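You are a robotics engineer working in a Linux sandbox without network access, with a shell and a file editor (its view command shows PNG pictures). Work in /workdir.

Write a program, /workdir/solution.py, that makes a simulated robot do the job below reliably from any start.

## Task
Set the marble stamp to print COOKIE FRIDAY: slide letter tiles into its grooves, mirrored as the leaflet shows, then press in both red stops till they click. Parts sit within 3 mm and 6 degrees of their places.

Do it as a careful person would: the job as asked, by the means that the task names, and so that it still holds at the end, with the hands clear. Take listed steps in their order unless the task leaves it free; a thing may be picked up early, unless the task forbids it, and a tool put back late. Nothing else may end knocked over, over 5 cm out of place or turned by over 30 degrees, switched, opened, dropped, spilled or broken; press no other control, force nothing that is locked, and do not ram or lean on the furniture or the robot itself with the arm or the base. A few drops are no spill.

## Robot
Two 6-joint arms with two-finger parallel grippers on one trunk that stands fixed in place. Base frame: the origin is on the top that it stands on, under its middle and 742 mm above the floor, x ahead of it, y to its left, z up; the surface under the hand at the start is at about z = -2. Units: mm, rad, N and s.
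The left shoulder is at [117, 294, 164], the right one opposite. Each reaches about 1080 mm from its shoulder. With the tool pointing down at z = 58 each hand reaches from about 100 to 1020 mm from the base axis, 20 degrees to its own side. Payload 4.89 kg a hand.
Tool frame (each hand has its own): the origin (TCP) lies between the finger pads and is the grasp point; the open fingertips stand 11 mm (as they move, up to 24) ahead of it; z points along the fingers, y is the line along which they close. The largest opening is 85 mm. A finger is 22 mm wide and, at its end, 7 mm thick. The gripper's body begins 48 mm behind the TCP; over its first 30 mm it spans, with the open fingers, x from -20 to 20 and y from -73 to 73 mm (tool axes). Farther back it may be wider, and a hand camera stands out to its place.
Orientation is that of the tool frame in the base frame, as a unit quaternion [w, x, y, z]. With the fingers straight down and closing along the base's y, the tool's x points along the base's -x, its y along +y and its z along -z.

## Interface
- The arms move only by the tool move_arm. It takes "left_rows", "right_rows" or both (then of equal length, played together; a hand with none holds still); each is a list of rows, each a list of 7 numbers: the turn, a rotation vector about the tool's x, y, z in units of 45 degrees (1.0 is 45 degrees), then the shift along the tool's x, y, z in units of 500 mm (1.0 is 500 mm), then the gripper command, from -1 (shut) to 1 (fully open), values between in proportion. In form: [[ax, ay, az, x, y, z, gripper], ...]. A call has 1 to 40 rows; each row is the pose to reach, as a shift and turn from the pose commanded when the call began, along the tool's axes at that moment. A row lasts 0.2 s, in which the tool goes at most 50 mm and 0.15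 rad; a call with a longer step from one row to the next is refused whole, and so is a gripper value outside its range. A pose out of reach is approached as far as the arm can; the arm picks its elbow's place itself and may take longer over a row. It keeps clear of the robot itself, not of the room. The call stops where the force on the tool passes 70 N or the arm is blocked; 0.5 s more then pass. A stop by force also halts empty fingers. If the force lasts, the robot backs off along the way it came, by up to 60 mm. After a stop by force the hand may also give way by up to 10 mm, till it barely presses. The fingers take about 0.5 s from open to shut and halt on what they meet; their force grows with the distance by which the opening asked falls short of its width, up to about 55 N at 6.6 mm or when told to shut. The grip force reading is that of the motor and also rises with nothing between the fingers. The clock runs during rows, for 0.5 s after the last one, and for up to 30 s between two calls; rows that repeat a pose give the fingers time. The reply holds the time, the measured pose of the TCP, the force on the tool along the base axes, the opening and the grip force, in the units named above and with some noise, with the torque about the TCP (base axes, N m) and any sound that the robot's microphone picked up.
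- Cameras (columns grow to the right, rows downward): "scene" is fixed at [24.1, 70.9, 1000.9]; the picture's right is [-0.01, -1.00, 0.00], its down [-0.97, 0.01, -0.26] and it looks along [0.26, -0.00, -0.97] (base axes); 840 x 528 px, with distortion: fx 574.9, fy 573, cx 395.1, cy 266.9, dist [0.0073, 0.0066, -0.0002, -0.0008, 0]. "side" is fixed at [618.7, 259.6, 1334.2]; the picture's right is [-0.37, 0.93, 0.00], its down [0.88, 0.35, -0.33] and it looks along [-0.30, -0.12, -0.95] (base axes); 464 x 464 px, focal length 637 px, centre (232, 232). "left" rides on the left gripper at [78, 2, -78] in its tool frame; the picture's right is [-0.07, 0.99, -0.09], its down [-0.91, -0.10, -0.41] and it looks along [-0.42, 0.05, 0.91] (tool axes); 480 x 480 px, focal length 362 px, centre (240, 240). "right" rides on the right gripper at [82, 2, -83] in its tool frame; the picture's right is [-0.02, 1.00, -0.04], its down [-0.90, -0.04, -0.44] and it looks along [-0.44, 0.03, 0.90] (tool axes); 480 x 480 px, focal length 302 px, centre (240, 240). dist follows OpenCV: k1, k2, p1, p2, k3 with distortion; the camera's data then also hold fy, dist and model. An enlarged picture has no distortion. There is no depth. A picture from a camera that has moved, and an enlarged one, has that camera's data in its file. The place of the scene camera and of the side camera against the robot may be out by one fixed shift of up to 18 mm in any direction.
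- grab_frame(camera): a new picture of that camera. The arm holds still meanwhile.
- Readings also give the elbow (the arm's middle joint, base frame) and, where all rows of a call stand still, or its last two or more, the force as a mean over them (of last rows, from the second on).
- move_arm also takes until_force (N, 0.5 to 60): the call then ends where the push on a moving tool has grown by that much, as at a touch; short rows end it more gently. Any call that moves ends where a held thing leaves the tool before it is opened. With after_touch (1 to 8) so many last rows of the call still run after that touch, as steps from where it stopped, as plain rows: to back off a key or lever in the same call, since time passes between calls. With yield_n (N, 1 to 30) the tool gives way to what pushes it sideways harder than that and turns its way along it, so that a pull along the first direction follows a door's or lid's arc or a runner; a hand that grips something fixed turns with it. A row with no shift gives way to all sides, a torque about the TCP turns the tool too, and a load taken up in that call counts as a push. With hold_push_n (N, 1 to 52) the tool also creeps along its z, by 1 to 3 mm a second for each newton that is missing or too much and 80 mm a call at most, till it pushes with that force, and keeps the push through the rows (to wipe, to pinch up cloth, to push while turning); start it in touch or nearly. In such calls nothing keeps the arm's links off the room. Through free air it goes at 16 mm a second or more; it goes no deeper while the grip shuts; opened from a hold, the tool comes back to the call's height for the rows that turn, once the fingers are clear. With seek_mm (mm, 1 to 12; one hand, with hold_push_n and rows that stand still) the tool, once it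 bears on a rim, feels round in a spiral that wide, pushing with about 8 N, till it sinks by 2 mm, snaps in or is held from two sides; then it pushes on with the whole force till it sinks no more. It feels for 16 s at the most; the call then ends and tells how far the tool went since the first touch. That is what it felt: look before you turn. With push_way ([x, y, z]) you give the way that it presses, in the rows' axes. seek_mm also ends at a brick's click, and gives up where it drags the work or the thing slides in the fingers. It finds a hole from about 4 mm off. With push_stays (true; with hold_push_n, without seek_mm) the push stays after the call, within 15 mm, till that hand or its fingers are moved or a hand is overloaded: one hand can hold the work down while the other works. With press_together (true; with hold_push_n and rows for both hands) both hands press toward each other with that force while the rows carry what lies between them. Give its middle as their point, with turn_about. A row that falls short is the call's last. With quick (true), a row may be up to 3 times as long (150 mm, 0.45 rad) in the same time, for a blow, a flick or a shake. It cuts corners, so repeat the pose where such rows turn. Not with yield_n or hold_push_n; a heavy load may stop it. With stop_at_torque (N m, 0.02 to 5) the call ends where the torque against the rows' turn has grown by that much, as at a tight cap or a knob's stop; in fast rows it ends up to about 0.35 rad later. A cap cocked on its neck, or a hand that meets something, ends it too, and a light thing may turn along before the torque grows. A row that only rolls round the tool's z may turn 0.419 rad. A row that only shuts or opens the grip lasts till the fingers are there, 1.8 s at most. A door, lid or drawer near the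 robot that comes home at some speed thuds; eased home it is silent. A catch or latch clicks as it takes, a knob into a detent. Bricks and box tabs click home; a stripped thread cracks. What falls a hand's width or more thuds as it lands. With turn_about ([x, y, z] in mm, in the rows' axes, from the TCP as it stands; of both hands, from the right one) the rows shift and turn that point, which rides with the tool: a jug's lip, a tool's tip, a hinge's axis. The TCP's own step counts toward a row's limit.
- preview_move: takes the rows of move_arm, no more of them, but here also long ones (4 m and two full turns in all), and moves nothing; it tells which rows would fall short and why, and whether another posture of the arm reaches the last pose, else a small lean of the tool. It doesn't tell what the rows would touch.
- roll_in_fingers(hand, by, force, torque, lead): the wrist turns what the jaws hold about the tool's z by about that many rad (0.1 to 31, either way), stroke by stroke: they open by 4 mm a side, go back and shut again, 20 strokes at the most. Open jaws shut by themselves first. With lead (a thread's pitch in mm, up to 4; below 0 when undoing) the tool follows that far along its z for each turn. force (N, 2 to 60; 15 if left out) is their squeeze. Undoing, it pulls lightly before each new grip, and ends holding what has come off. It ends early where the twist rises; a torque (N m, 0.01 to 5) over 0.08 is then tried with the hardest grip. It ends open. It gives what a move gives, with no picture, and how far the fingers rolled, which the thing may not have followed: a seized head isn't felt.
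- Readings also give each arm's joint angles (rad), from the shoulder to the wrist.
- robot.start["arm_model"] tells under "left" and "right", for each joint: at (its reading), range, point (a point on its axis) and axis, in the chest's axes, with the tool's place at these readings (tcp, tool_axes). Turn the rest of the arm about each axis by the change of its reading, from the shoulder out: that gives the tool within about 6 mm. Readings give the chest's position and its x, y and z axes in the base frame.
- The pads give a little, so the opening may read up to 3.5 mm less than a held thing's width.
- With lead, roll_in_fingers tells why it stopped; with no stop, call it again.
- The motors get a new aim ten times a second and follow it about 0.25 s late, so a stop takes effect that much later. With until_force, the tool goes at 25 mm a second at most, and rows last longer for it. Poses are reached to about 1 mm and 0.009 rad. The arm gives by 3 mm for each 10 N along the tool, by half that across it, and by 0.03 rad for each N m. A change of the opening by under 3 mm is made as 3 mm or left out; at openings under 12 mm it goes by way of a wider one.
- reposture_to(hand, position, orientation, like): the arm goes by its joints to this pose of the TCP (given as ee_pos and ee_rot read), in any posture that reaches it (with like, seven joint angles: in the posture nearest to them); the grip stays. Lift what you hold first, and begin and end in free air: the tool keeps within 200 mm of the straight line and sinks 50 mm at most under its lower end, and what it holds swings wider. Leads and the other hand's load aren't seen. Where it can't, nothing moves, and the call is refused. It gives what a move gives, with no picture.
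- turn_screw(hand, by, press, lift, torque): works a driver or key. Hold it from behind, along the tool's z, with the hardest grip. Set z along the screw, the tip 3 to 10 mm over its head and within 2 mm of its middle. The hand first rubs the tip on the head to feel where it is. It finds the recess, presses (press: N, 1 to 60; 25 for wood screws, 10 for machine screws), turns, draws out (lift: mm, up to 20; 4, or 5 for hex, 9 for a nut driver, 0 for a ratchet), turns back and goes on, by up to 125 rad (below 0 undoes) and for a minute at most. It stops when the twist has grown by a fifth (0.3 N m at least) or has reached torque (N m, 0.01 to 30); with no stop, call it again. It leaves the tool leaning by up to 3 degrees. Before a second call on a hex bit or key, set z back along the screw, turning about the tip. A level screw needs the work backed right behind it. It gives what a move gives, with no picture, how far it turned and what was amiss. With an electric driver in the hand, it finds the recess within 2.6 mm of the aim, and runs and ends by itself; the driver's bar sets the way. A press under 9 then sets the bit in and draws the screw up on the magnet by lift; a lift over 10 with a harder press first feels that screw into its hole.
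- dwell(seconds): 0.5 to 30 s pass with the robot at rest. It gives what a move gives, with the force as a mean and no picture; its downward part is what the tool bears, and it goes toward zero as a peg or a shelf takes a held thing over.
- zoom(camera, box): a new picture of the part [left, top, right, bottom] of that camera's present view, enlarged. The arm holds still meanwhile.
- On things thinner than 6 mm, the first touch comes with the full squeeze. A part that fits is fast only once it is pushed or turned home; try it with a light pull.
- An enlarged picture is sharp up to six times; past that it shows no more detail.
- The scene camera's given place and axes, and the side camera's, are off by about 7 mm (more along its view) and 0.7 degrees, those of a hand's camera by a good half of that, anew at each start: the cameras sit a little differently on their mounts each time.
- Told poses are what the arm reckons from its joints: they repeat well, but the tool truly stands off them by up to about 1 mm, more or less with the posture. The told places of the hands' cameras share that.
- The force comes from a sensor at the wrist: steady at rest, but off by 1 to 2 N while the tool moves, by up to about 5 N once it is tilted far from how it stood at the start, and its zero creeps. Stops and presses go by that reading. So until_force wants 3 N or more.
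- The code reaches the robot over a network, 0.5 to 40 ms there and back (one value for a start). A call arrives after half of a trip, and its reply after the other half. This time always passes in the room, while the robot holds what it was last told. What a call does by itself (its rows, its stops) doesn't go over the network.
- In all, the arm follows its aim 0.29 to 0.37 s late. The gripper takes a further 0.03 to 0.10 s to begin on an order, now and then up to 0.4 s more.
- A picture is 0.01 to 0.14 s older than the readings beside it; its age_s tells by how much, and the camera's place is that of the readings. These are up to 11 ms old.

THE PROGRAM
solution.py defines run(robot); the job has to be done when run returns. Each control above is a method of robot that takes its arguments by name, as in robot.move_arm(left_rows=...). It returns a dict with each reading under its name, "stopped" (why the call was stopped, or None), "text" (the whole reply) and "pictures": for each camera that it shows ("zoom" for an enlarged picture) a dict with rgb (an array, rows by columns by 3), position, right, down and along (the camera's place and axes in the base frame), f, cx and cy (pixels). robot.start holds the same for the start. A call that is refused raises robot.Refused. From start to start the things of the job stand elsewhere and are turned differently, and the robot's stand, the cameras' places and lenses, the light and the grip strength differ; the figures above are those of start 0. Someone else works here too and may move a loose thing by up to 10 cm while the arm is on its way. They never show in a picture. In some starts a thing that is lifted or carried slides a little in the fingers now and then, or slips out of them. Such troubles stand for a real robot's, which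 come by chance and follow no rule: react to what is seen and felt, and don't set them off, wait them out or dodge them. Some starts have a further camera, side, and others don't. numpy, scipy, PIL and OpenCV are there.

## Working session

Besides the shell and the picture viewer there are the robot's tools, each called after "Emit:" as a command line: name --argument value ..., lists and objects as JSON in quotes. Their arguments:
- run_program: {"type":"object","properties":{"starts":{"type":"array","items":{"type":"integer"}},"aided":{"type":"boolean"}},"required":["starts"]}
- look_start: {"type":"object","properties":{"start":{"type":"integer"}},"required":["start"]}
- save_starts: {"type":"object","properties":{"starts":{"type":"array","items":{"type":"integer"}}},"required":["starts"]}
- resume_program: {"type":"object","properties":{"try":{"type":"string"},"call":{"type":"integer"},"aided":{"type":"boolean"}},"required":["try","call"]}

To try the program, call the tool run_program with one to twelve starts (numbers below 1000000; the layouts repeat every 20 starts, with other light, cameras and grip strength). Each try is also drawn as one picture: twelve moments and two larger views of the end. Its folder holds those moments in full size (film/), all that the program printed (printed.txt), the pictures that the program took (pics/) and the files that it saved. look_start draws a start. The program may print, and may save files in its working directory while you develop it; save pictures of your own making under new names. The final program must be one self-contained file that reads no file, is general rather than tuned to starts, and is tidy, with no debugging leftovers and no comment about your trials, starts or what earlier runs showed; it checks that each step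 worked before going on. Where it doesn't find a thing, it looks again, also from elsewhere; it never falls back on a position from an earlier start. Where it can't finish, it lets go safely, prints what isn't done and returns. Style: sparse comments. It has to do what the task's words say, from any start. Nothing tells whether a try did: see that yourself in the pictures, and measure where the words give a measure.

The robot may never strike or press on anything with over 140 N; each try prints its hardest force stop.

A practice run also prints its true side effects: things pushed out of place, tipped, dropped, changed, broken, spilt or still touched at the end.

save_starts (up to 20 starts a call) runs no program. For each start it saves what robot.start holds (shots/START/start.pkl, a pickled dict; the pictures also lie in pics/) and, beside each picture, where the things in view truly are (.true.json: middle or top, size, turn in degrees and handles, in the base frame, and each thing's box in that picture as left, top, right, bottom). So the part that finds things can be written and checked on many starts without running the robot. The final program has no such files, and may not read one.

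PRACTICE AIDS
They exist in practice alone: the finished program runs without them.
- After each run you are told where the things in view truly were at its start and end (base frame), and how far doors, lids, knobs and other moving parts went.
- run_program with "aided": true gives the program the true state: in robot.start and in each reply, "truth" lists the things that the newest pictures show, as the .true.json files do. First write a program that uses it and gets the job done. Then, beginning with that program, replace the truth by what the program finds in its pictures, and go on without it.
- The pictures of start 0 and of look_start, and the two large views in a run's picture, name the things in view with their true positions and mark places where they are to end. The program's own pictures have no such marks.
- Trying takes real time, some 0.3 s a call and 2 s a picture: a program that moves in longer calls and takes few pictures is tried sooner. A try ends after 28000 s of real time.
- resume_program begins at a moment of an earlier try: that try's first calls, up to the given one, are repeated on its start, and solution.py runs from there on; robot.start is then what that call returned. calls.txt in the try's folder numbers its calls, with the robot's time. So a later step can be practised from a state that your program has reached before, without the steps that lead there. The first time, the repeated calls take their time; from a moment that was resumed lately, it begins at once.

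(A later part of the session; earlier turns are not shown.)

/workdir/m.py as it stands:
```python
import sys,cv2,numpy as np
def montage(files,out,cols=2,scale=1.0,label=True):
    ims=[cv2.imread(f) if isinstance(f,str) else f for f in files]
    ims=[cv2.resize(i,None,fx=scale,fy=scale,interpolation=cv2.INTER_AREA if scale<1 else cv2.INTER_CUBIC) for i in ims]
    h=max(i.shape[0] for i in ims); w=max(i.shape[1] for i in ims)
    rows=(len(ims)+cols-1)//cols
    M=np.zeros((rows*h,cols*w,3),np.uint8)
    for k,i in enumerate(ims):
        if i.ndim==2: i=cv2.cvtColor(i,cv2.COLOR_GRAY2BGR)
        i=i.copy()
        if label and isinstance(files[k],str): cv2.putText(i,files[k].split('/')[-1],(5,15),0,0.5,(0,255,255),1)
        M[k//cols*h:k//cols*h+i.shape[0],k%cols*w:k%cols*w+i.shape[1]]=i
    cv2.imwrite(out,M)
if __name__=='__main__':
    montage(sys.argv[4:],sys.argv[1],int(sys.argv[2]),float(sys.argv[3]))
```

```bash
            middle = np.array([self.stamp[0, 3] - 40, self.stamp[1, 3] + 250 * side, self.board_top])
            for view in self.from_above(middle, 270, 520)[0]:
                for board in brown_squares(view, middle):
                    if all(norm(board.mean(0) - other.mean(0)) > 100 for other in self.boards):
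                        self.boards.append(board)
                        self.survey(board.mean(0), 120)

    def survey(self, place, half, missing=None):
        """Notes the parts near the place; gives what may be the missing one lying askew, with scores."""
        middle = np.array([*place[:2], self.board_top + MIDDLE[2]])
        views, _ = self.from_above(middle, half + 15, 420, (-55, 55))
        return self.note(views, middle, half, missing) if views else []

    def note(self, views, middle, half, missing):
        self.loose = [part for part in self.loose if norm((part.middle - middle)[:2]) > half - 15]
        doubts = []
        for shapes in (list(TILES.values()), [STOP]):
            for place in blobs(views[0].without(self.covers(self.stamp)), shapes[0].tone, middle, half):
                kinds = [sum((lying_at(shape, turn(), place, self.scale) for shape in shapes), [])]
                if missing in shapes:
                    kinds += [lying_at(missing, tumble, place, self.scale) for tumble in missing.tumbles]
                score, part = max((identify(views, options) for options in kinds), key=lambda item: item[0])
                D('note', place.round(), '%.2f' % score, part and (part.shape.name, part.middle.round(1), np.degrees(norm(lean_of(part.pose))).round(), self.may_lie_at(part.middle)))
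                if score < 0.4 or not self.may_lie_at(part.middle):
                    continue
                if score > 0.65:
                    self.loose = [p for p in self.loose if norm(p.middle - part.middle) > 12] + [self.levelled(part)]
                elif missing in shapes:
                    doubts.append((score, Part(missing, part.pose, askew=True)))
        return doubts

    def may_lie_at(self, point):
        ceiling = self.stamp[2, 3] + 32 if self.over_stamp(point) else self.board_top + 25
        return (self.table + 3 < point[2] < ceiling
                and all(norm(moved(self.stamp, slot.middle) - point) > 12 for slot in self.seated))

    def levelled(self, part):
        """Sets the part down on the surface that it most nearly rests on."""
        levels = [self.table, self.board_top]
        if self.over_stamp(part.middle):
            levels += [self.stamp[2, 3], self.stamp[2, 3] - GROOVE_DEPTH * self.scale]
        foot = part.pose[2, 3] if is_upright(part.pose) else underside(part.shape, part.pose)
        drop = min((level - foot for level in levels), key=abs)
        return Part(part.shape, shift(z=drop if abs(drop) < 8 else 0) @ part.pose)

    def confirm(self, hand, part):
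        """Looks closely at a part under the hand and corrects its pose."""
        score, shape, pose = examine(hand.look(part.middle, 26), part.shape, part.pose, 7, 0.7)
        if score < 0.55 or shape is not part.shape:
            raise Trouble(f'the {part.shape.name} is not where it was')
        twins = [pose @ turn(z=2 * np.pi * k / shape.symmetry) for k in range(shape.symmetry)]
        pose = min(twins, key=lambda twin: angle_between(twin, part.pose))
        if angle_between(pose, part.pose) > 0.4:
            raise Trouble(f'the {part.shape.name} is turned another way')
        part.pose = pose

    def search(self, shape, places):
        """Surveys the places, the boards and then the whole top, till one more such part is known."""
        known = [part.middle for part in self.loose if part.shape is shape]
        all_over = [place_of(self.stamp) + (x, y, 0) for y in (0, -190, 190, -380, 380) for x in (-140, 30)]
        for stage in ([*places, *[board.mean(0) for board in self.boards]], all_over):
            doubts = []
            for place in stage:
                doubts += self.survey(place, 130, shape)
                for part in self.loose:
                    if part.shape is shape and all(norm(part.middle - other) > 12 for other in known):
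                        return part
            for _, part in sorted(doubts, key=lambda item: -item[0]):
                if all(norm(part.middle - other.middle) > 12 for other in self.loose):
                    self.loose.append(part)
                    return part
        raise Trouble(f'no {shape.name} was found')

    def find(self, shape):
        known = [part for part in self.loose if part.shape is shape] or [self.search(shape, [])]
        return min(known, key=lambda part: norm(part.middle - place_of(self.stamp)))

    def find_again(self, part, place):
        """Looks for a part that may have come to lie near the place."""
        self.loose = [other for other in self.loose if other is not part]
        found = self.search(part.shape, [place])
        unmoved = norm(found.middle - part.middle) < 8
        if found.shape is STOP and is_upright(found.pose) and not unmoved:
            # Away from its hole, a stop that looks upright stands on its head.
            found.pose = found.pose @ shift(z=STOP_HEIGHT) @ turn(y=np.pi)
        return found, unmoved
E
cat > src/d_job.py <<'E'


# ---------------------------------------------------------------- planning

GRIP_LAG = 4.0
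TIPPING = np.pi / 6


@dataclass
class Plan:
    """A way to take a part: its pose, the tool's pose in that frame, and where the tool goes next."""
    pose: np.ndarray
    grip: np.ndarray
    onward: list
    cost: float = 0.0

    @property
    def tool(self):
        return self.pose @ self.grip


def clearance(tool, opening, points):
    """How near the gripper and its camera come to any of the points."""
    x, y, z = moved(inv(tool), points).T
    boxes = [(0, 11, opening / 2 + 7.5, FINGERTIP), (0, 7.5, opening / 2 + 15, 17),
             (0, 15, opening / 2 + 27, -2), (0, 21, 60, -30), (0, 38, 60, -75), (80, 25, 20, -72)]
    return min(np.max([abs(x - middle) - wide, abs(y) - deep, z - front], 0).min()
               for middle, wide, deep, front in boxes)


def width_in(grip, shape):
    x, y, z = moved(inv(grip), shape.skin).T
    return 2 * abs(y[(abs(x) < 12.5) & (z < FINGERTIP + 1.5)]).max()


def flip_of(grip):
    return 0.0 if grip[1, 1] > 0 else np.pi


def stances(part):
    """The part's frames in which y is level, each with how far it is tipped about y."""
    for quarter in range(4):
        twist = turn(z=quarter * np.pi / 2)
        x, y, z = unit((part.pose @ twist)[2, :3])
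        if abs(y) < 0.3:
            yield twist, np.arctan2(x, z) % (2 * np.pi)


class Planner:
    def __init__(self, scene):
        self.scene = scene
        self.blocked = []

    def grip(self, lag, flip, lean=0.0, stance=np.eye(4), deeper=0.0):
        """The tool's pose in a part's frame; leaning fingers take it higher up, to spare their corners."""
        hold = shift(lag, 0, FINGERTIP - 1.5 + 8 * abs(lean) - deeper) @ turn(z=flip) @ DOWN
        return shift(*MIDDLE) @ stance @ grow(1 / self.scene.scale) @ turn(y=lean) @ hold

    def lifted(self, tool):
        return at_height(tool, max(self.scene.stamp[2, 3] + 31 + FINGERTIP, tool[2, 3] + 20))

    def route(self, start, slot, grip):
        """From a pick round the front of the stamp to where the groove's mouth is in view, and home."""
        stamp, y = self.scene.stamp, slot.pose[1, 3]
        lookout = stamp @ shift(HOLE_X + 5 if flip_of(grip) else ENTRY_X, y, 12) @ grip
        if self.scene.over_stamp(place_of(start)):
            first, second = place_of(start), place_of(lookout)
        elif moved(inv(stamp), place_of(start))[0] < STAMP_X:
            first, second = moved(stamp, [(-70, -70, 0), (70, -70, 0)])
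        else:
            second = moved(stamp, (STAMP_X + 15, y, 0))
            first = (place_of(start) + second) / 2
        z = self.lifted(start)[2, 3]
        way = [start, placed(start, first), placed(lookout, second), lookout]
        return [at_height(pose, z) for pose in way] + [lookout, stamp @ slot.pose @ grip]

    def seatings(self, part, slot, hand):
        shape = part.shape
        if part.askew:
            return
        if shape is STOP and not is_upright(part.pose):
            for twist, tilt in stances(part):
                pose, grip = part.pose @ twist, self.grip(2, np.pi, TIPPING)
                if tilt < 2 and self.has_room(hand, pose @ grip, part):
                    yield Plan(pose, grip, self.route(pose @ grip, slot, grip))
            return
        lags, leans = ([GRIP_LAG], [0, 0.25]) if shape is STOP else ([2, -2, 5, -5], [0, 0.25, -0.25])
        for k, flip, lag, lean in product(range(shape.symmetry), (0, np.pi), lags, leans):
            pose, grip = part.pose @ turn(z=2 * np.pi * k / shape.symmetry), self.grip(lag, flip, lean)
            cost = 40 * abs(lean) + 0.05 * abs(lag - 1) + (5 * (flip == 0) if shape is STOP else 0.2 * (flip != 0))
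            if is_upright(pose):
                yield Plan(pose, grip, self.route(pose @ grip, slot, grip), cost)

    def pushes(self, part, slot, hand):
        """Ways to take a tile that is already under the lips of its groove."""
        for k, flip in product(range(part.shape.symmetry), (0, np.pi)):
            pose, home = part.pose @ turn(z=2 * np.pi * k / part.shape.symmetry), self.scene.stamp @ slot.pose
            x, y, z = moved(inv(home), place_of(pose))
            if -5 < x < ENTRY_X - 7 - slot.pose[0, 3] and abs(y) < 4 and abs(z) < 8 and angle_between(pose, home) < 0.2:
                grip = self.grip(GRIP_LAG, flip)
                yield Plan(at_height(pose, home[2, 3]), grip, [home @ grip])

    def has_room(self, hand, tool, part):
        """Whether the tool may lean this far: only away from its arm, on the near side of the stamp."""
        place, back = place_of(tool), -tool[:3, 2]
        return (abs(wrap(np.arctan2(back[1], back[0]) - hand.bearing(place))) < 0.7
                and place[0] < 290 and abs(place[1] - self.scene.stamp[1, 3]) < 170
                and clearance(tool, 28, self.scene.obstacles(part)) > 3)

    def set_on_table(self, shape, pose):
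        return shift(z=self.scene.table + 0.5 - underside(shape, pose)) @ pose

    def tippings(self, part, slot, hand):
        """Ways to give a lying part a quarter turn toward upright."""
        for twist, tilt in stances(part):
            grip = self.grip(2, np.pi, TIPPING, twist @ turn(y=tilt - np.pi / 2))
            tool = part.pose @ grip
            if (not part.askew and 1 < tilt < 3.5 and width_in(grip, part.shape) < 21
                    and self.has_room(hand, tool, part)):
                tipped = part.pose @ about(MIDDLE, twist @ turn(y=np.pi / 2) @ inv(twist))
                end = self.set_on_table(part.shape, tipped) @ grip
                yield Plan(part.pose, grip, [shift(z=25) @ tool, shift(z=25) @ end, end])

    def clearing(self, part, hand):
        """A free place on the table, its x showing the way that a tool can lean there."""
        points, y = self.scene.obstacles(part), self.scene.stamp[1, 3]
        leans = [turn(y=lean) @ shift(z=FINGERTIP) @ DOWN for lean in (np.pi / 2 - TIPPING, -TIPPING)]

        def room(option):
            place, swing = option
            frame = shift(*place) @ turn(z=hand.bearing(place) + swing)
            gaps = [clearance(frame @ lean, 28, points) for lean in leans]
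            return (min(norm((points - place)[:, :2], axis=1).min() / 2 - 15, *gaps, 18)
                    - 5 * abs(swing) - hand.span(place) / 100)

        places = np.array(list(product(range(120, 250, 20), y + np.arange(-120, 121, 20), [self.scene.table + 9])))
        place, swing = max(product(places, (0, 0.35, -0.35)), key=room)
        return shift(*place) @ turn(z=hand.bearing(place) + swing)

    def removals(self, part, slot, hand):
        """Ways to take a part, however it lies, to the clearing."""
        clearing, upright = self.clearing(part, hand), is_upright(part.pose)
        for (twist, tilt), flip, lag, lean in product(stances(part), (0, np.pi), (0, 6, -6), (0, 0.3, TIPPING)):
            stance = twist @ turn(y=tilt)
            grip = self.grip(lag, flip, lean, stance, 0 if upright and not part.askew else 3)
            yaw = heading(clearing) - heading(part.pose @ stance) + (np.pi if 0.5 < tilt < 3.5 else 0)
            pose = shift(*(place_of(clearing) - part.middle)) @ about(part.middle, turn(z=yaw)) @ part.pose
            end = self.set_on_table(part.shape, pose) @ grip
            high = self.lifted(part.pose @ grip)
            yield Plan(part.pose, grip, [high, at_height(end, high[2, 3]), end],
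                       20 * lean + 0.1 * abs(lag) + 0.3 * width_in(grip, part.shape))

    def approach(self, hand, tool):
        z, hover = np.clip(hand.aim[2, 3], self.scene.table + 185, 320), tool @ shift(z=-28)
        return [at_height(hand.aim, max(z, hand.aim[2, 3])), at_height(hover, z), hover]

    def ranked(self, part, hand, plans, least_gap):
        scene, rated = self.scene, []
        points = scene.obstacles(part)
        open_ground = [board.mean(0) for board in scene.boards] + [place_of(scene.stamp)]
        for plan in plans:
            tool, end = plan.tool, plan.onward[-1]
            yaws = [hand.coordinates(pose)[5] for pose in (tool, end)]
            gap = clearance(tool, width_in(plan.grip, part.shape) + 6, points)
            if (max(abs(yaws[0] - hand.azimuth(tool)), abs(yaws[1] - hand.azimuth(end))) > 2.97
                    or not 222 < hand.span(moved(tool, WRIST)) < 900 or gap < least_gap):
                continue
            overhang = min(norm((place_of(tool @ hand.mount) - place)[:2]) for place in open_ground)
            failures = sum(norm(place_of(tool) - place_of(old)) < 4 and abs(tool[:3, 1] @ old[:3, 1]) > 0.9
                           for old in self.blocked)
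            rated.append((plan.cost + 3 * max(0, 2 - gap) + max(0, overhang - 90) / 15
                          + 0.3 * abs(yaws[0] - yaws[1]) + 8 * failures, plan))
        return [plan for _, plan in sorted(rated, key=lambda item: item[0])]

    def choose(self, ways, part, slot, least_gap=-1.5):
        """The hand and the best of the ways that it can follow, if any."""
        near, far = sorted(self.scene.hands, key=lambda hand: hand.span(part.middle))
        options = [(hand, self.ranked(part, hand, ways(part, slot, hand), least_gap)) for hand in (near, far)]
        for leaning, (hand, plans) in product((False, True), options):
            plans = [plan for plan in plans if (plan.tool[2, 2] > -0.98) == leaning]
            if plans:
                self.scene.make_way(hand)
                if hand is far:
                    near.fold()
            for plan in plans[:12]:
                if hand.reaches(*self.approach(hand, plan.tool), plan.tool, *plan.onward):
                    D('plan', ways.__name__, hand.name, 'cost %.1f' % plan.cost, place_of(plan.grip).round(1), flip_of(plan.grip) > 0, 'lean %.2f' % np.arccos(min(1, -plan.tool[2, 2])))
                    return hand, plan
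        return None


# ---------------------------------------------------------------- the job

class Job:
    def __init__(self, robot):
        readings = dict(robot.start)
        self.mishaps = (Trouble, robot.Refused)
        self.hands = [Hand(robot, name, readings) for name in ('left', 'right')]
        self.scene = Scene(self.hands)
        self.planner = Planner(self.scene)
        self.hand, self.grip, self.taken_at = self.hands[0], None, None
        self.slots = [Part(TILES[letter], shift(GROOVE_END + (k + 0.5) * PITCH, y, -GROOVE_DEPTH))
                      for word, y in zip(WORDS, (GROOVE_Y, -GROOVE_Y)) for k, letter in enumerate(word[::-1])]
        self.slots += [Part(STOP, shift(HOLE_X, y, -GROOVE_DEPTH)) for y in (GROOVE_Y, -GROOVE_Y)]

    def work(self):
        self.prepare()
        self.scene.find_boards()
        D('parts', ''.join(sorted(p.shape.name[-1] for p in self.scene.loose)))
        for slot in self.slots:
            self.fill(slot)
        self.inspect()

    def prepare(self):
        for _ in range(4):
            try:
                for hand in self.hands:
                    hand.rise(340)
                return self.scene.calibrate()
            except self.mishaps:
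                continue
        raise Trouble('the stamp could not be measured')

    def fill(self, slot):
        scene = self.scene
        for _ in range(12):
            D('=== fill', slot.shape.name)
            part = scene.find(slot.shape)
            try:
                if self.advance(part, slot):
                    scene.loose.remove(part)
                    scene.seated.append(slot)
                    return
            except self.mishaps:
                self.recover(part)
        raise Trouble(f'the {slot.shape.name} would not go in')

    def advance(self, part, slot):
        """Takes the part a step nearer to its slot; tells whether it sits there now."""
        planner = self.planner
        if slot.shape is not STOP and self.take(part, planner.choose(planner.pushes, part, slot, -4)):
            return self.slide(part, slot)
        plan = self.take(part, planner.choose(planner.seatings, part, slot))
        if plan:
            self.carry(part, plan)
            self.lower(part, slot)
            if slot.shape is STOP:
                return self.press(part, slot)
            self.grip = planner.grip(GRIP_LAG, flip_of(self.grip))
            self.hand.move(part.pose @ self.grip)
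            self.hand.close()
            return self.slide(part, slot)
        plan = self.take(part, planner.choose(planner.tippings, part, slot)
                         or planner.choose(planner.removals, part, slot, -8))
        if not plan:
            raise Trouble(f'the {part.shape.name} is out of reach')
        self.set_down(*plan.onward)
        self.scene.find_again(part, place_of(plan.onward[-1]))
        return False

    def take(self, part, choice):
        if not choice:
            return None
        hand, plan = choice
        self.hand, self.grip, part.pose = hand, plan.grip, plan.pose
        hand.go(*self.planner.approach(hand, plan.tool), rest=2,
                width=width_in(plan.grip, part.shape) + (14 if part.askew else 6))
        if not part.askew:
            self.scene.confirm(hand, part)
        tool = part.pose @ plan.grip
        if hand.move(tool @ shift(z=-20), tool, step=5, until_force=6)['stopped']:
            if norm(place_of(hand.pose) - place_of(tool)) > 3:
                self.planner.blocked.append(tool)
                raise Trouble(f'the fingers do not get round the {part.shape.name}')
            hand.move(hand.aim @ shift(z=-0.5))
        hand.close()
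        return plan

    def set_down(self, *way):
        hand, self.taken_at = self.hand, None
        hand.go(*way[:-1], shift(z=10) @ way[-1], step=25)
        hand.move(way[-1], step=2.5, until_force=4)
        hand.release()
        hand.go(hand.aim @ shift(z=-40))

    def carry(self, part, plan):
        """Takes the part over the stamp and sees there how it sits in the fingers."""
        hand, self.taken_at = self.hand, self.hand.aim
        hand.go(self.planner.lifted(hand.aim), *plan.onward[1:-1], step=25, rest=2)
        expected = hand.pose @ inv(self.grip)
        view = hand.look(moved(expected, MIDDLE), 26).crop(moved(expected, MIDDLE), 26, 10)
        pose, support = fit(view, part.shape, expected, (0.5, 0.5, 0.3, 0.004, 0.004, 0.01 * (part.shape is not STOP), 0), slack=2.5)
        if support < 0.75 or norm(place_of(pose) - place_of(expected)) > 1.2:
            fits = [fit(view, part.shape, expected @ about(MIDDLE, turn(y=pitch)), (2, 0.5, 2, 0.004, 0.1, 0, 0),
                        (1.5, 1.2, 1, 0.6), 7) for pitch in (0, 0.2, -0.2)]
            pose, support = max(fits, key=lambda item: item[1])
        if support < 0.5 or not hand.holding or angle_between(pose, expected) > 0.3:
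            raise Trouble(f'the {part.shape.name} has slipped')
        self.grip = inv(pose) @ hand.pose
        if not self.scene.track_stamp(hand.look(moved(self.scene.stamp, (45, 0, 0)), 62), Part(part.shape, pose)):
            raise Trouble('the stamp has moved')

    def lower(self, part, slot):
        """Feels a tile into the mouth of its groove, or a stop into its hole, and lets go."""
        hand, target = self.hand, self.scene.stamp @ slot.pose
        if slot.shape is STOP:
            offsets, trial, last = [(0, 0), *circle(1.2, 6), *circle(2.2, 8)], 2.0, 1.3
        else:
            target = target @ shift(ENTRY_X - slot.pose[0, 3])
            offsets, trial, last = [(0, 0), (0, 0.5), (0, -0.5), (2, 0), (2, 1), (2, -1), (2, 1.6), (2, -1.6)], 3.5, 0.3
        for offset in offsets:
            pose = target @ shift(*offset)
            above = [pose @ shift(z=z) @ self.grip for z in ((8,) if slot.shape is STOP else (12, 8))]
            free = hand.feel(*above, step=8)
            if (hand.feel(pose @ shift(z=trial) @ self.grip, step=2.5) - free)[2] < 3.2:
                break
        else:
            raise Trouble(f'the {part.shape.name} does not go in')
        if not hand.holding:
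            raise Trouble(f'the {part.shape.name} has slipped')
        hand.move(pose @ shift(z=last) @ self.grip)
        part.pose, self.taken_at = pose, None
        hand.release()

    def slide(self, part, slot):
        hand, scene, y = self.hand, self.scene, slot.pose[1, 3]
        x, _, floor = moved(inv(scene.stamp), place_of(hand.pose @ inv(self.grip)))
        before, home = scene.stamp, slot.pose[0, 3] - 0.6

        def at(along):
            return scene.stamp @ shift(max(along, home), y, floor - 0.5) @ self.grip

        hand.feel(at(x - 3), at(x - 18), step=4)
        part.pose = hand.pose @ inv(self.grip)
        if (not scene.track_stamp(hand.look(moved(scene.stamp, (x - 33, 0, 0)), 70), part)
                or norm(place_of(scene.stamp) - place_of(before)) > 3.5):
            raise Trouble(f'the {part.shape.name} sticks')
        hand.feel(at(home), step=9)
        hand.release()
        hand.go(shift(z=60) @ hand.aim, rest=2)
        return self.check(part, slot, 1.8)

    def press(self, part, slot):
        hand, clicks = self.hand, self.hand.clicks
        top = rigid(part.pose @ shift(z=STOP_HEIGHT)) @ shift(GRIP_LAG, 0, FINGERTIP) @ turn(z=flip_of(self.grip)) @ DOWN
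        hand.go(hand.aim @ shift(z=-20), shift(z=9) @ top)
        free = hand.feel(width=0)
        for depth in range(2, 24, 2):
            if (hand.feel(shift(z=-depth) @ top, step=3) - free)[2] > 50 or hand.clicks > clicks:
                break
        hand.go(shift(z=10) @ top, step=10)
        hand.go(shift(z=50) @ top, width=25, rest=2)
        if hand.clicks == clicks:
            raise Trouble('the stop did not click')
        return self.check(part, slot, 3)

    def misfit(self, view, slot):
        """How far the part is seen from its slot, and its pose."""
        home = self.scene.stamp @ slot.pose
        score, shape, pose = examine(view, slot.shape, home, 5)
        fits = score > 0.5 and shape is slot.shape and (shape is STOP or angle_between(pose, home) < 0.1)
        D('seat', slot.shape.name, shape.name[-1], '%.2f' % score, change_of(inv(home) @ pose)[[0, 1, 5]].round(2))
        return norm(place_of(pose) - place_of(home)) if fits else np.inf, pose

    def check(self, part, slot, tolerance):
        scene = self.scene
        part.pose = scene.stamp @ slot.pose
        view = self.hand.look(moved(scene.stamp, (slot.pose[0, 3], 0, 0)), 75)
        if scene.track_stamp(view, part) and self.misfit(view, slot)[0] < tolerance:
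            return True
        for view in scene.from_above(place_of(scene.stamp), 100, 280)[0]:
            if scene.track_stamp(view, part):
                miss, pose = self.misfit(view, slot)
                if miss < np.inf:
                    part.pose = pose
                    return miss < tolerance
        raise Trouble(f'the {slot.shape.name} is not in its place')

    def inspect(self):
        scene, unsure = self.scene, self.slots
        for far_hand_first in (False, True):
            for view in scene.from_above(place_of(scene.stamp), 100, 280, (0,), far_hand_first)[0]:
                if scene.track_stamp(view):
                    unsure = [slot for slot in unsure if self.misfit(view, slot)[0] > 3]
            if not unsure:
                return
        scene.seated = [slot for slot in self.slots if slot not in unsure]

    def let_go(self):
        """Puts back what the hand carries and draws clear; tells whether it carried something."""
        hand, start = self.hand, self.taken_at
        hand.move(rest=2)
        if hand.holding and start is not None:
            self.set_down(self.planner.lifted(hand.aim), self.planner.lifted(start), start)
            return True
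        self.taken_at = None
        if hand.holding:
            hand.release()
        hand.go(hand.aim @ shift(z=-40))
        return False

    def recover(self, part):
        place = moved(self.hand.pose, (0, 0, FINGERTIP))
        put_back = self.let_go()
        self.scene.find_stamp()
        if not put_back:
            found, unmoved = self.scene.find_again(part, place)
            found.askew = found.askew or unmoved

    def withdraw(self):
        steps = [self.let_go] if self.hand.holding else []
        for step in steps + [hand.park for hand in sorted(self.hands, key=lambda hand: hand.aim[2, 3])]:
            try:
                step()
            except self.mishaps as trouble:
                print('While drawing back:', trouble)


def run(robot):
    job = Job(robot)
    try:
        job.work()
    except job.mishaps as trouble:
        print('Stopped:', trouble)
    job.withdraw()
    missing = [slot.shape.name for slot in job.slots if slot not in job.scene.seated]
    print('Not done: ' + ', '.join(missing) if missing else 'Done: all tiles are set and both stops have clicked.')
E
PYTHONPATH=dev python3 - <<'E'
from ed import sub
sub('a_vision.py','''def moved(pose, points):''','''def placed(pose, place):
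    return shift(*(place - place_of(pose))) @ pose


def angle_between(pose, other):
    return norm(change_of(inv(pose) @ other)[3:])


def moved(pose, points):''')
sub('a_vision.py','''FINGERTIP = 24.1
''','''FINGERTIP = 24.1
WRIST = (0, 0, -242)
''')
sub('b_hand.py','moved(pose, (0, 0, -242))','moved(pose, WRIST)')
sub('a_vision.py','''def crossing(rays):''','''def brown_squares(view, middle):
    """The corners of each board in a picture from above."""
    rgb = cv2.GaussianBlur(view.rgb, (0, 0), 2)
    brown = ((rgb[..., 0] > 1.12 * rgb[..., 1:].max(2) + 3) & (view.blind == 0)).astype(np.uint8)
    brown = cv2.morphologyEx(brown, cv2.MORPH_CLOSE, np.ones((15, 15)))
    for outline in cv2.findContours(brown, cv2.RETR_EXTERNAL, cv2.CHAIN_APPROX_SIMPLE)[0]:
        box = cv2.minAreaRect(outline)
        sides = np.array(box[1]) / view.pixels_per_mm(middle)
        if 100 < sides.min() and sides.max() < 280:
            yield np.array([view.meet(corner, middle[2]) for corner in cv2.boxPoints(box)])


def crossing(rays):''')
sub('y_log.py',"('<listcomp>', 'examine',","('<listcomp>', 'examine', 'reaches', '_move', '_go',")
E
cat > src/z_sab.py <<'E'

# dev only: throws some parts down on purpose, to practise the recovery
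_carry0, _fill0 = Job.carry, Job.fill
_SAB = {}
def _carry(self, part, plan):
    todo = _SAB.pop('now', None)
    if todo is None: return _carry0(self, part, plan)
    h, sc = self.hand, self.scene
    where, rot, height = todo
    if where == 'table': p = place_of(self.planner.clearing(part, h)) + (10, 0, -9)
    elif where == 'board': p = np.r_[part.middle[:2], sc.board_top]
    else: p = moved(sc.stamp, where)
    T = about(moved(h.aim, (0, 0, 22)), turn(*(h.aim[:3, :3] @ rot))) @ h.aim
    T = shift(*(p + (0, 0, height + 12) - moved(T, (0, 0, 22)))) @ T
    h.go(at_height(h.aim, 125), at_height(T, 125), T, rest=1)
    h.move(width=45, rest=2)
    h.go(shift(z=20) @ h.aim)
    raise Trouble('sabotage %s' % (todo,))
def _fill(self, slot):
    k = self.slots.index(slot)
    if k in SKIP: return
    if k in SABOTAGE: _SAB['now'] = SABOTAGE[k]
    return _fill0(self, slot)
Job.carry, Job.fill = _carry, _fill
E
cat > build.sh <<'E'
#!/bin/bash
cd /workdir; cat src/[a-m]_*.py src/y_log.py > solution.py
if [ -n "$1" ]; then cat src/z_sab.py >> solution.py; echo "$1" >> solution.py; fi
python3 -c "import solution"
E
./build.sh "SKIP=range(4,12); SABOTAGE={0:('table',(0,.95,0),6),1:('table',(.9,0,0),45),2:((0,-21,0),(0,.95,.5),10),3:('board',(0,.9,0),40),12:('table',(0,.8,0),10),13:((55,-21,0),(0,0,0),12)}"; python3 -m pyflakes solution.py 2>&1 | head
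```

```text
python3.13: No module named pyflakes
```

Emit:
run_program --starts '[9]' --aided true

```text
start 9: the program ran to its end; ended at 94 s after 70 calls; force stops 0; side effects: none; picture: runs/015_start9/film.png
truly, at the start (base frame, mm): letter e tile middle [254.0, 204.0, 17.0], turned -120.0 degrees; letter i tile middle [212.0, 315.0, 17.0], turned 4.0 degrees; letter k tile middle [229.0, 275.0, 17.0], turned -62.0 degrees; letter o tile middle [216.0, -280.0, 17.0], turned 25.0 degrees; letter o tile middle [262.0, -246.0, 17.0], turned -11.0 degrees; letter c tile middle [257.0, -168.0, 17.0], turned -62.0 degrees; letter y tile middle [289.0, -200.0, 17.0], turned -138.0 degrees; letter a tile middle [288.0, -278.0, 17.0], turned 179.0 degrees; letter d tile middle [295.0, 311.0, 17.0], turned 26.0 degrees; letter i tile middle [276.0, 272.0, 17.0], turned 113.0 degrees; letter r tile middle [200.0, 198.0, 17.0], turned -95.0 degrees; letter f tile middle [256.0, -313.0, 17.0], turned -53.0 degrees; red stop middle [183.0, 256.0, 14.0], turned -26.0 degrees; red stop middle [197.0, -239.0, 14.0], turned 152.0 degrees; tumbler middle [465.0, 448.0, 40.0], turned 84.0 degrees; cookie stamp leaflet middle [519.0, 48.0, 125.0], turned -95.0 degrees
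truly, at the end (base frame, mm): letter e tile middle [88.0, -22.0, 4.0], turned 118.0 degrees; letter i tile middle [212.0, 315.0, 17.0], turned 4.0 degrees; letter k tile middle [229.0, 275.0, 17.0], turned -62.0 degrees; letter o tile middle [216.0, -280.0, 17.0], turned 25.0 degrees; letter o tile middle [262.0, -246.0, 17.0], turned -11.0 degrees; letter c tile middle [257.0, -168.0, 17.0], turned -62.0 degrees; letter y tile middle [289.0, -200.0, 17.0], turned -138.0 degrees; letter a tile middle [288.0, -278.0, 17.0], turned 179.0 degrees; letter d tile middle [295.0, 311.0, 17.0], turned 26.0 degrees; letter i tile middle [276.0, 272.0, 17.0], turned 113.0 degrees; letter r tile middle [200.0, 198.0, 17.0], turned -95.0 degrees; letter f tile middle [256.0, -313.0, 17.0], turned -53.0 degrees; red stop middle [183.0, 256.0, 14.0], turned -26.0 degrees; red stop middle [197.0, -239.0, 14.0], turned 152.0 degrees; marble cookie stamp middle [274.0, 50.0, 12.0], turned -77.0 degrees; letter u tile middle [195.0, -185.0, 17.0], turned -88.0 degrees
Stopped: the left hand did not get there (None)
While drawing back: the left hand did not get there (None)
Not done: tile E, tile I, tile K, tile O, tile O, tile C, tile Y, tile A, tile D, tile I, tile R, tile F, red stop, red stop
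[66] TROUBLE _carry<advance the left hand did not get there (None)
[69] TROUBLE let_go<recover the left hand did not get there (None)
[70] TROUBLE park<withdraw the left hand did not get there (None)
```

```bash
cd /workdir && grep -E "recon|parts" runs/015_start9/trace.txt | sed 's/lean.*worst/worst/' | cut -c1-100; grep -A30 "=== fill" runs/015_start9/trace.txt | cut -c1-220; tail -7 runs/015_start9/calls.txt | cut -c1-300; OMP_NUM_THREADS=1 python3 dev/lg.py 15 find_boards 4 .8
```

```text
[9] recon [283.88  44.46  33.76] yaw -77.35 s 0.9185 worst 0.29
[12] recon [276.95  41.07  23.45] yaw -77.57 s 0.9665 worst 0.68
[15] recon [274.67  41.04  20.51] yaw -77.64 s 0.9639 worst 1.05
[19] recon [274.56  41.08  29.9 ] yaw -77.64 s 0.9632 worst 1.02
[23] recon [274.15  48.98  29.9 ] yaw -77.69 s 0.9636 worst 0.91
[26] recon [274.46  49.    29.9 ] yaw -77.73 s 0.9614 worst 0.78
[30] recon [274.47  48.98  29.9 ] yaw -77.71 s 0.9616 worst 0.77
[33] recon [274.46  48.98  29.9 ] yaw -77.49 s 0.9625 worst 0.80
[36] recon [274.46  48.97  29.9 ] yaw -77.51 s 0.9642 worst 0.77
[40] recon [274.1   48.84  29.9 ] yaw -77.48 s 0.9639 worst 1.32
[43] recon [273.98  48.93  29.9 ] yaw -77.50 s 0.9645 worst 1.19
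[60] parts ACDEFIIKLOORTUYpp
[60] === fill tile E
[61] plan seatings left cost 0.1 [ 2.1  0.  33.4] False lean 0.00
[62] mv l take<advance t 82.4 [253.2 201.4  67.2] e [ 0.17 -0.06  0.19] [-1.  2.  4.] F [0.1, -0.4, 0.1] M [0.08, 0.0, 0.01] w 24.3  
[63] fit 18 confirm<take tile E sup 1.00 d [0.34 0.22 0.42] [ 0.   0.  -0.2] -> [253.1 204.    7.4] -120.3
[63] exam confirm<take tile E 0.62 [253.14 203.98   7.37] yaw -120.26 s 0.9645 lean [0. 0.]
[64] mv l take<advance t 84.6 [252.1 202.3  39.6] e [ 0.25 -0.07  0.51] [-1.  2. -2.] F [-0.4, -0.1, 0.4] M [0.03, -0.05, 0.02] w 24.3  
[65] mv l close<take t 85.9 [252.1 202.3  39.6] e [ 0.25 -0.07  0.51] [-1.  2. -2.] F [-0.7, -0.1, 0.5] M [0.01, -0.1, 0.02] w 17.7  
[66] mv l _carry<advance t 88.5 [161.  -26.5  24. ] e [ 91.69  -2.48 -43.96] [ -3. -69.   5.] F [0.7, 3.0, 1.2] M [-0.39, 0.12, -0.06] w 17.7  
[66] TROUBLE _carry<advance the left hand did not get there (None)
[67] mv l let_go<recover t 89.7 [167.7 -10.1 124.2] e [0.36 0.16 0.12] [ 2. -2. -1.] F [0.6, 3.2, 1.4] M [-0.42, 0.12, -0.08] w 17.7  
[68] mv l release<let_go t 91.0 [167.7 -10.1 124.2] e [0.36 0.16 0.12] [ 2. -2. -1.] F [0.7, 2.9, 1.4] M [-0.39, 0.13, -0.06] w 24.3  thud
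[69] mv l let_go<recover t 91.9 [152.  -36.7 149.7] e [-0.14 -0.25 27.89] [ 2. -2. -1.] F [0.6, 2.8, 0.2] M [-0.27, 0.05, -0.04] w 24.3  
[69] TROUBLE let_go<recover the left hand did not get there (None)
[70] mv l park<withdraw t 93.6 [444.9 286.1 470. ] e [ 282.6  -304.78  163.4 ] [-917.  524. 1937.] F [-0.1, 2.6, 0.5] M [-0.29, 0.01, -0.11] w 24.3  
[70] TROUBLE park<withdraw the left hand did not get there (None)
64 84.6 s move_arm
65 85.9 s move_arm
66 88.5 s move_arm
67 89.7 s move_arm
68 91.0 s move_arm
69 91.9 s move_arm
70 93.6 s move_arm
```

View /workdir/runs/015_start9/film.png

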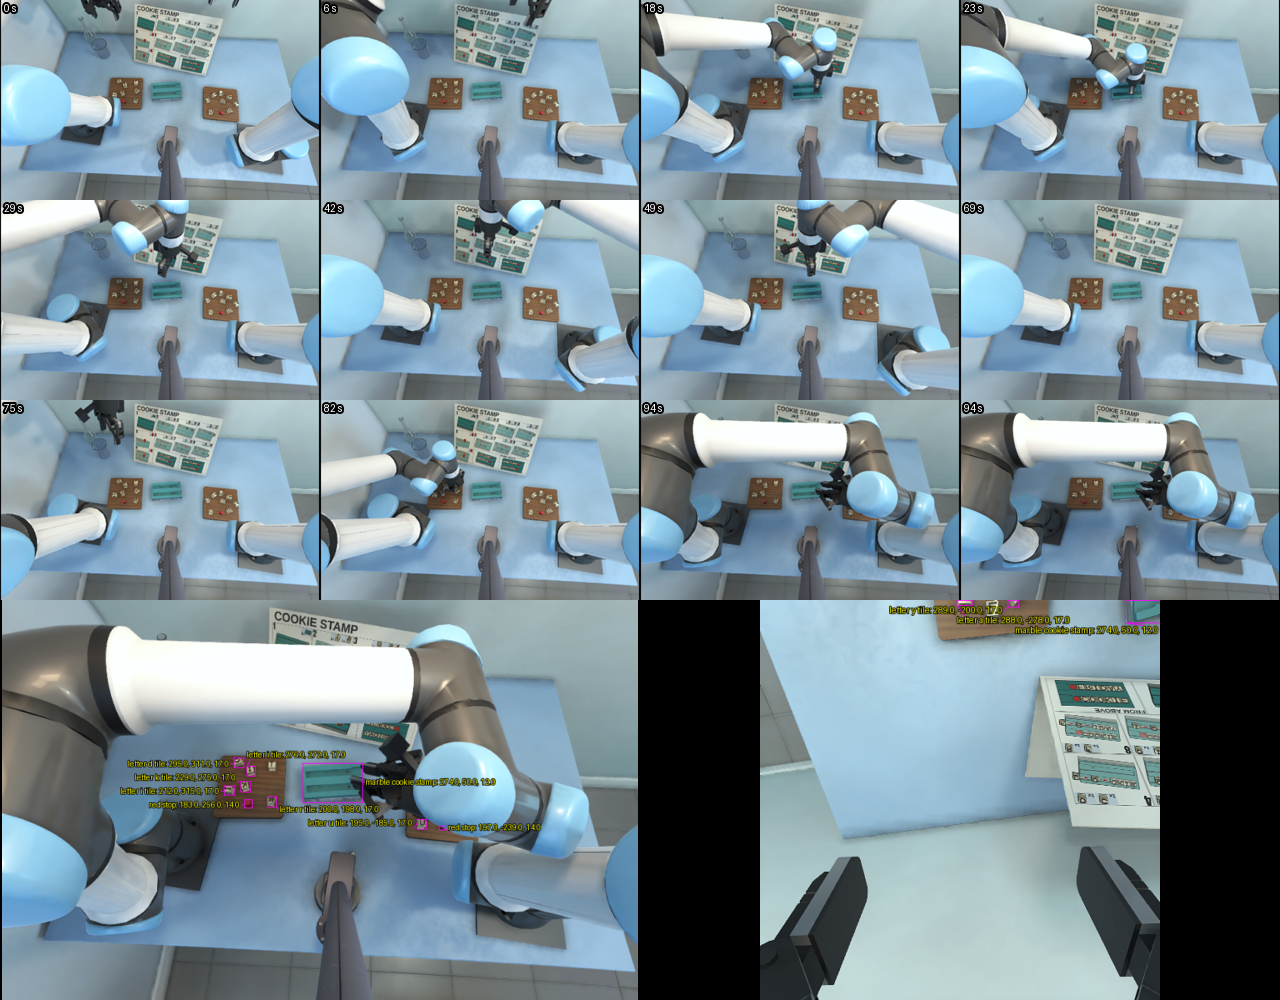

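```bash
cd /workdir && OMP_NUM_THREADS=1 python3 dev/lg.py 15 13,16,18 3 1; grep "note" runs/015_start9/trace.txt | cut -c1-120 | head -40; for s in 0 3 13 8; do grep "exam confirm" runs/014_start$s/trace.txt | awk '{printf "%s%s ",$5,$6}'; echo; done
```

```text
[51] fit 13 identify<note tile L sup 0.94 d [-0.16  0.38  0.  ] [0.  0.  1.8] -> [ 304.6 -234.8    7.3] -88.2
[51] exam identify<note tile L 0.92 [ 304.62 -234.79    7.3 ] yaw -88.22 s 0.9645 lean [0. 0.]
[51] fit 14 identify<note tile L sup 0.91 d [-0.21  0.2   0.  ] [0.  0.  2.1] -> [ 304.4 -235.4    7.3] -87.9
[51] exam identify<note tile L 0.93 [ 304.37 -235.43    7.3 ] yaw -87.89 s 0.9645 lean [0. 0.]
[51] note [ 305. -233.   17.] 0.93 ('tile L', array([ 304.3, -235.1,   18.1]), np.float64(0.0), True)
[51] fit 13 identify<note tile Y sup 0.87 d [0.24 0.01 0.  ] [0.  0.  1.5] -> [ 288.4 -199.5    7.3] -138.5
[51] exam identify<note tile Y 0.95 [ 288.41 -199.52    7.3 ] yaw -138.55 s 0.9645 lean [0. 0.]
[51] fit 14 identify<note tile Y sup 0.87 d [-0.1   0.18  0.  ] [ 0.   0.  -3.5] -> [ 288.  -200.1    7.3] -138.5
[51] exam identify<note tile Y 0.94 [ 288.02 -200.06    7.3 ] yaw -138.46 s 0.9645 lean [0. 0.]
[51] note [ 287. -200.   17.] 0.94 ('tile Y', array([ 288.2, -199.8,   17.4]), np.float64(0.0), True)
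[51] fit 13 identify<note tile F sup 0.88 d [-0.19 -0.23  0.  ] [0.  0.  0.9] -> [ 255.1 -312.9    7.3] -54.1
[51] exam identify<note tile F 0.91 [ 255.08 -312.89    7.3 ] yaw -54.05 s 0.9645 lean [0. 0.]
[51] fit 14 identify<note tile F sup 0.89 d [-0.11  0.14  0.  ] [0.  0.  1.5] -> [ 254.7 -313.3    7.3] -53.5
[51] exam identify<note tile F 0.90 [ 254.67 -313.32    7.3 ] yaw -53.53 s 0.9645 lean [0. 0.]
[51] note [ 251. -313.   17.] 0.91 ('tile F', array([ 254.9, -313.1,   17. ]), np.float64(0.0), True)
[51] fit 13 identify<note tile C sup 0.99 d [-0.36  0.2   0.  ] [0.  0.  2.8] -> [ 255.9 -167.7    7.3] -62.2
[51] exam identify<note tile C 0.95 [ 255.88 -167.69    7.3 ] yaw -62.18 s 0.9645 lean [0. 0.]
[51] fit 14 identify<note tile C sup 0.80 d [-0.06  0.07  0.  ] [ 0.   0.  -2.2] -> [ 255.5 -168.3    7.3] -62.2
[51] exam identify<note tile C 0.91 [ 255.48 -168.32    7.3 ] yaw -62.18 s 0.9645 lean [0. 0.]
[51] note [ 254. -168.   17.] 0.93 ('tile C', array([ 255.7, -168.1,   17.6]), np.float64(0.0), True)
[51] fit 13 identify<note tile U sup 0.90 d [-0.19 -0.05  0.  ] [0. 0. 2.] -> [ 193.9 -184.5    7.3] -88.0
[51] exam identify<note tile U 0.91 [ 193.87 -184.49    7.3 ] yaw -87.99 s 0.9645 lean [0. 0.]
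[51] fit 14 identify<note tile U sup 0.84 d [0.19 0.27 0.  ] [0.  0.  1.9] -> [ 193.8 -185.2    7.3] -88.1
[51] exam identify<note tile U 0.93 [ 193.83 -185.19    7.3 ] yaw -88.07 s 0.9645 lean [0. 0.]
[51] note [ 195. -186.   17.] 0.92 ('tile U', array([ 194.1, -185. ,   18.7]), np.float64(0.0), True)
[51] fit 13 identify<note tile A sup 0.95 d [ 0.14 -0.16  0.  ] [ 0.   0.  -1.9] -> [ 286.9 -277.5    7.3] 178.1
[51] exam identify<note tile A 0.92 [ 286.92 -277.52    7.3 ] yaw 178.14 s 0.9645 lean [0. 0.]
[51] fit 14 identify<note tile A sup 0.94 d [0.06 0.12 0.  ] [ 0.   0.  -1.5] -> [ 286.6 -278.1    7.3] 178.5
[51] exam identify<note tile A 0.91 [ 286.6 -278.1    7.3] yaw 178.52 s 0.9645 lean [0. 0.]
[51] note [ 286. -279.   17.] 0.91 ('tile A', array([ 286.7, -277.7,   17.7]), np.float64(0.0), True)
[51] fit 13 identify<note tile O sup 0.81 d [0.1  0.16 0.  ] [ 0.   0.  -1.3] -> [ 260.7 -246.2    7.3] 168.7
[51] exam identify<note tile O 0.89 [ 260.7  -246.18    7.3 ] yaw 168.69 s 0.9645 lean [0. 0.]
[51] fit 14 identify<note tile O sup 0.92 d [0.28 0.01 0.  ] [ 0.   0.  -1.1] -> [ 260.5 -246.7    7.3] 168.9
[51] exam identify<note tile O 0.89 [ 260.49 -246.69    7.3 ] yaw 168.91 s 0.9645 lean [0. 0.]
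[51] note [ 260. -247.   17.] 0.89 ('tile O', array([ 260.6, -246.4,   17.8]), np.float64(0.0), True)
[51] fit 13 identify<note tile O sup 0.99 d [0.09 0.34 0.  ] [ 0.   0.  -0.6] -> [ 214.1 -280.1    7.3] 24.4
[51] exam identify<note tile O 0.91 [ 214.1  -280.06    7.3 ] yaw 24.40 s 0.9645 lean [0. 0.]
[51] fit 14 identify<note tile O sup 0.80 d [0.04 0.1  0.  ] [ 0.   0.  -0.9] -> [ 213.8 -280.6    7.3] 24.1
[51] exam identify<note tile O 0.89 [ 213.77 -280.57    7.3 ] yaw 24.14 s 0.9645 lean [0. 0.]
[51] note [ 215. -282.   17.] 0.90 ('tile O', array([ 214. , -280.2,   17.5]), np.float64(0.0), True)
E0.77 I0.91 K0.89 T0.25 O0.73 O0.76 C0.95 Y0.93 A0.91 D0.78 I0.94 R0.80 F0.90 stop0.98 stop0.97 
E0.82 I0.81 K0.86 O0.81 O0.80 C0.91 Y0.94 A0.87 D0.92 I0.93 R0.86 F0.81 stop0.96 stop0.97 
E0.61 I0.74 K0.92 O0.93 O0.81 C0.91 
E0.86 I0.90 K0.82 O0.76 O0.90 C0.94 Y0.96 A0.79 D0.92 I0.91 R0.89 F0.90 
```

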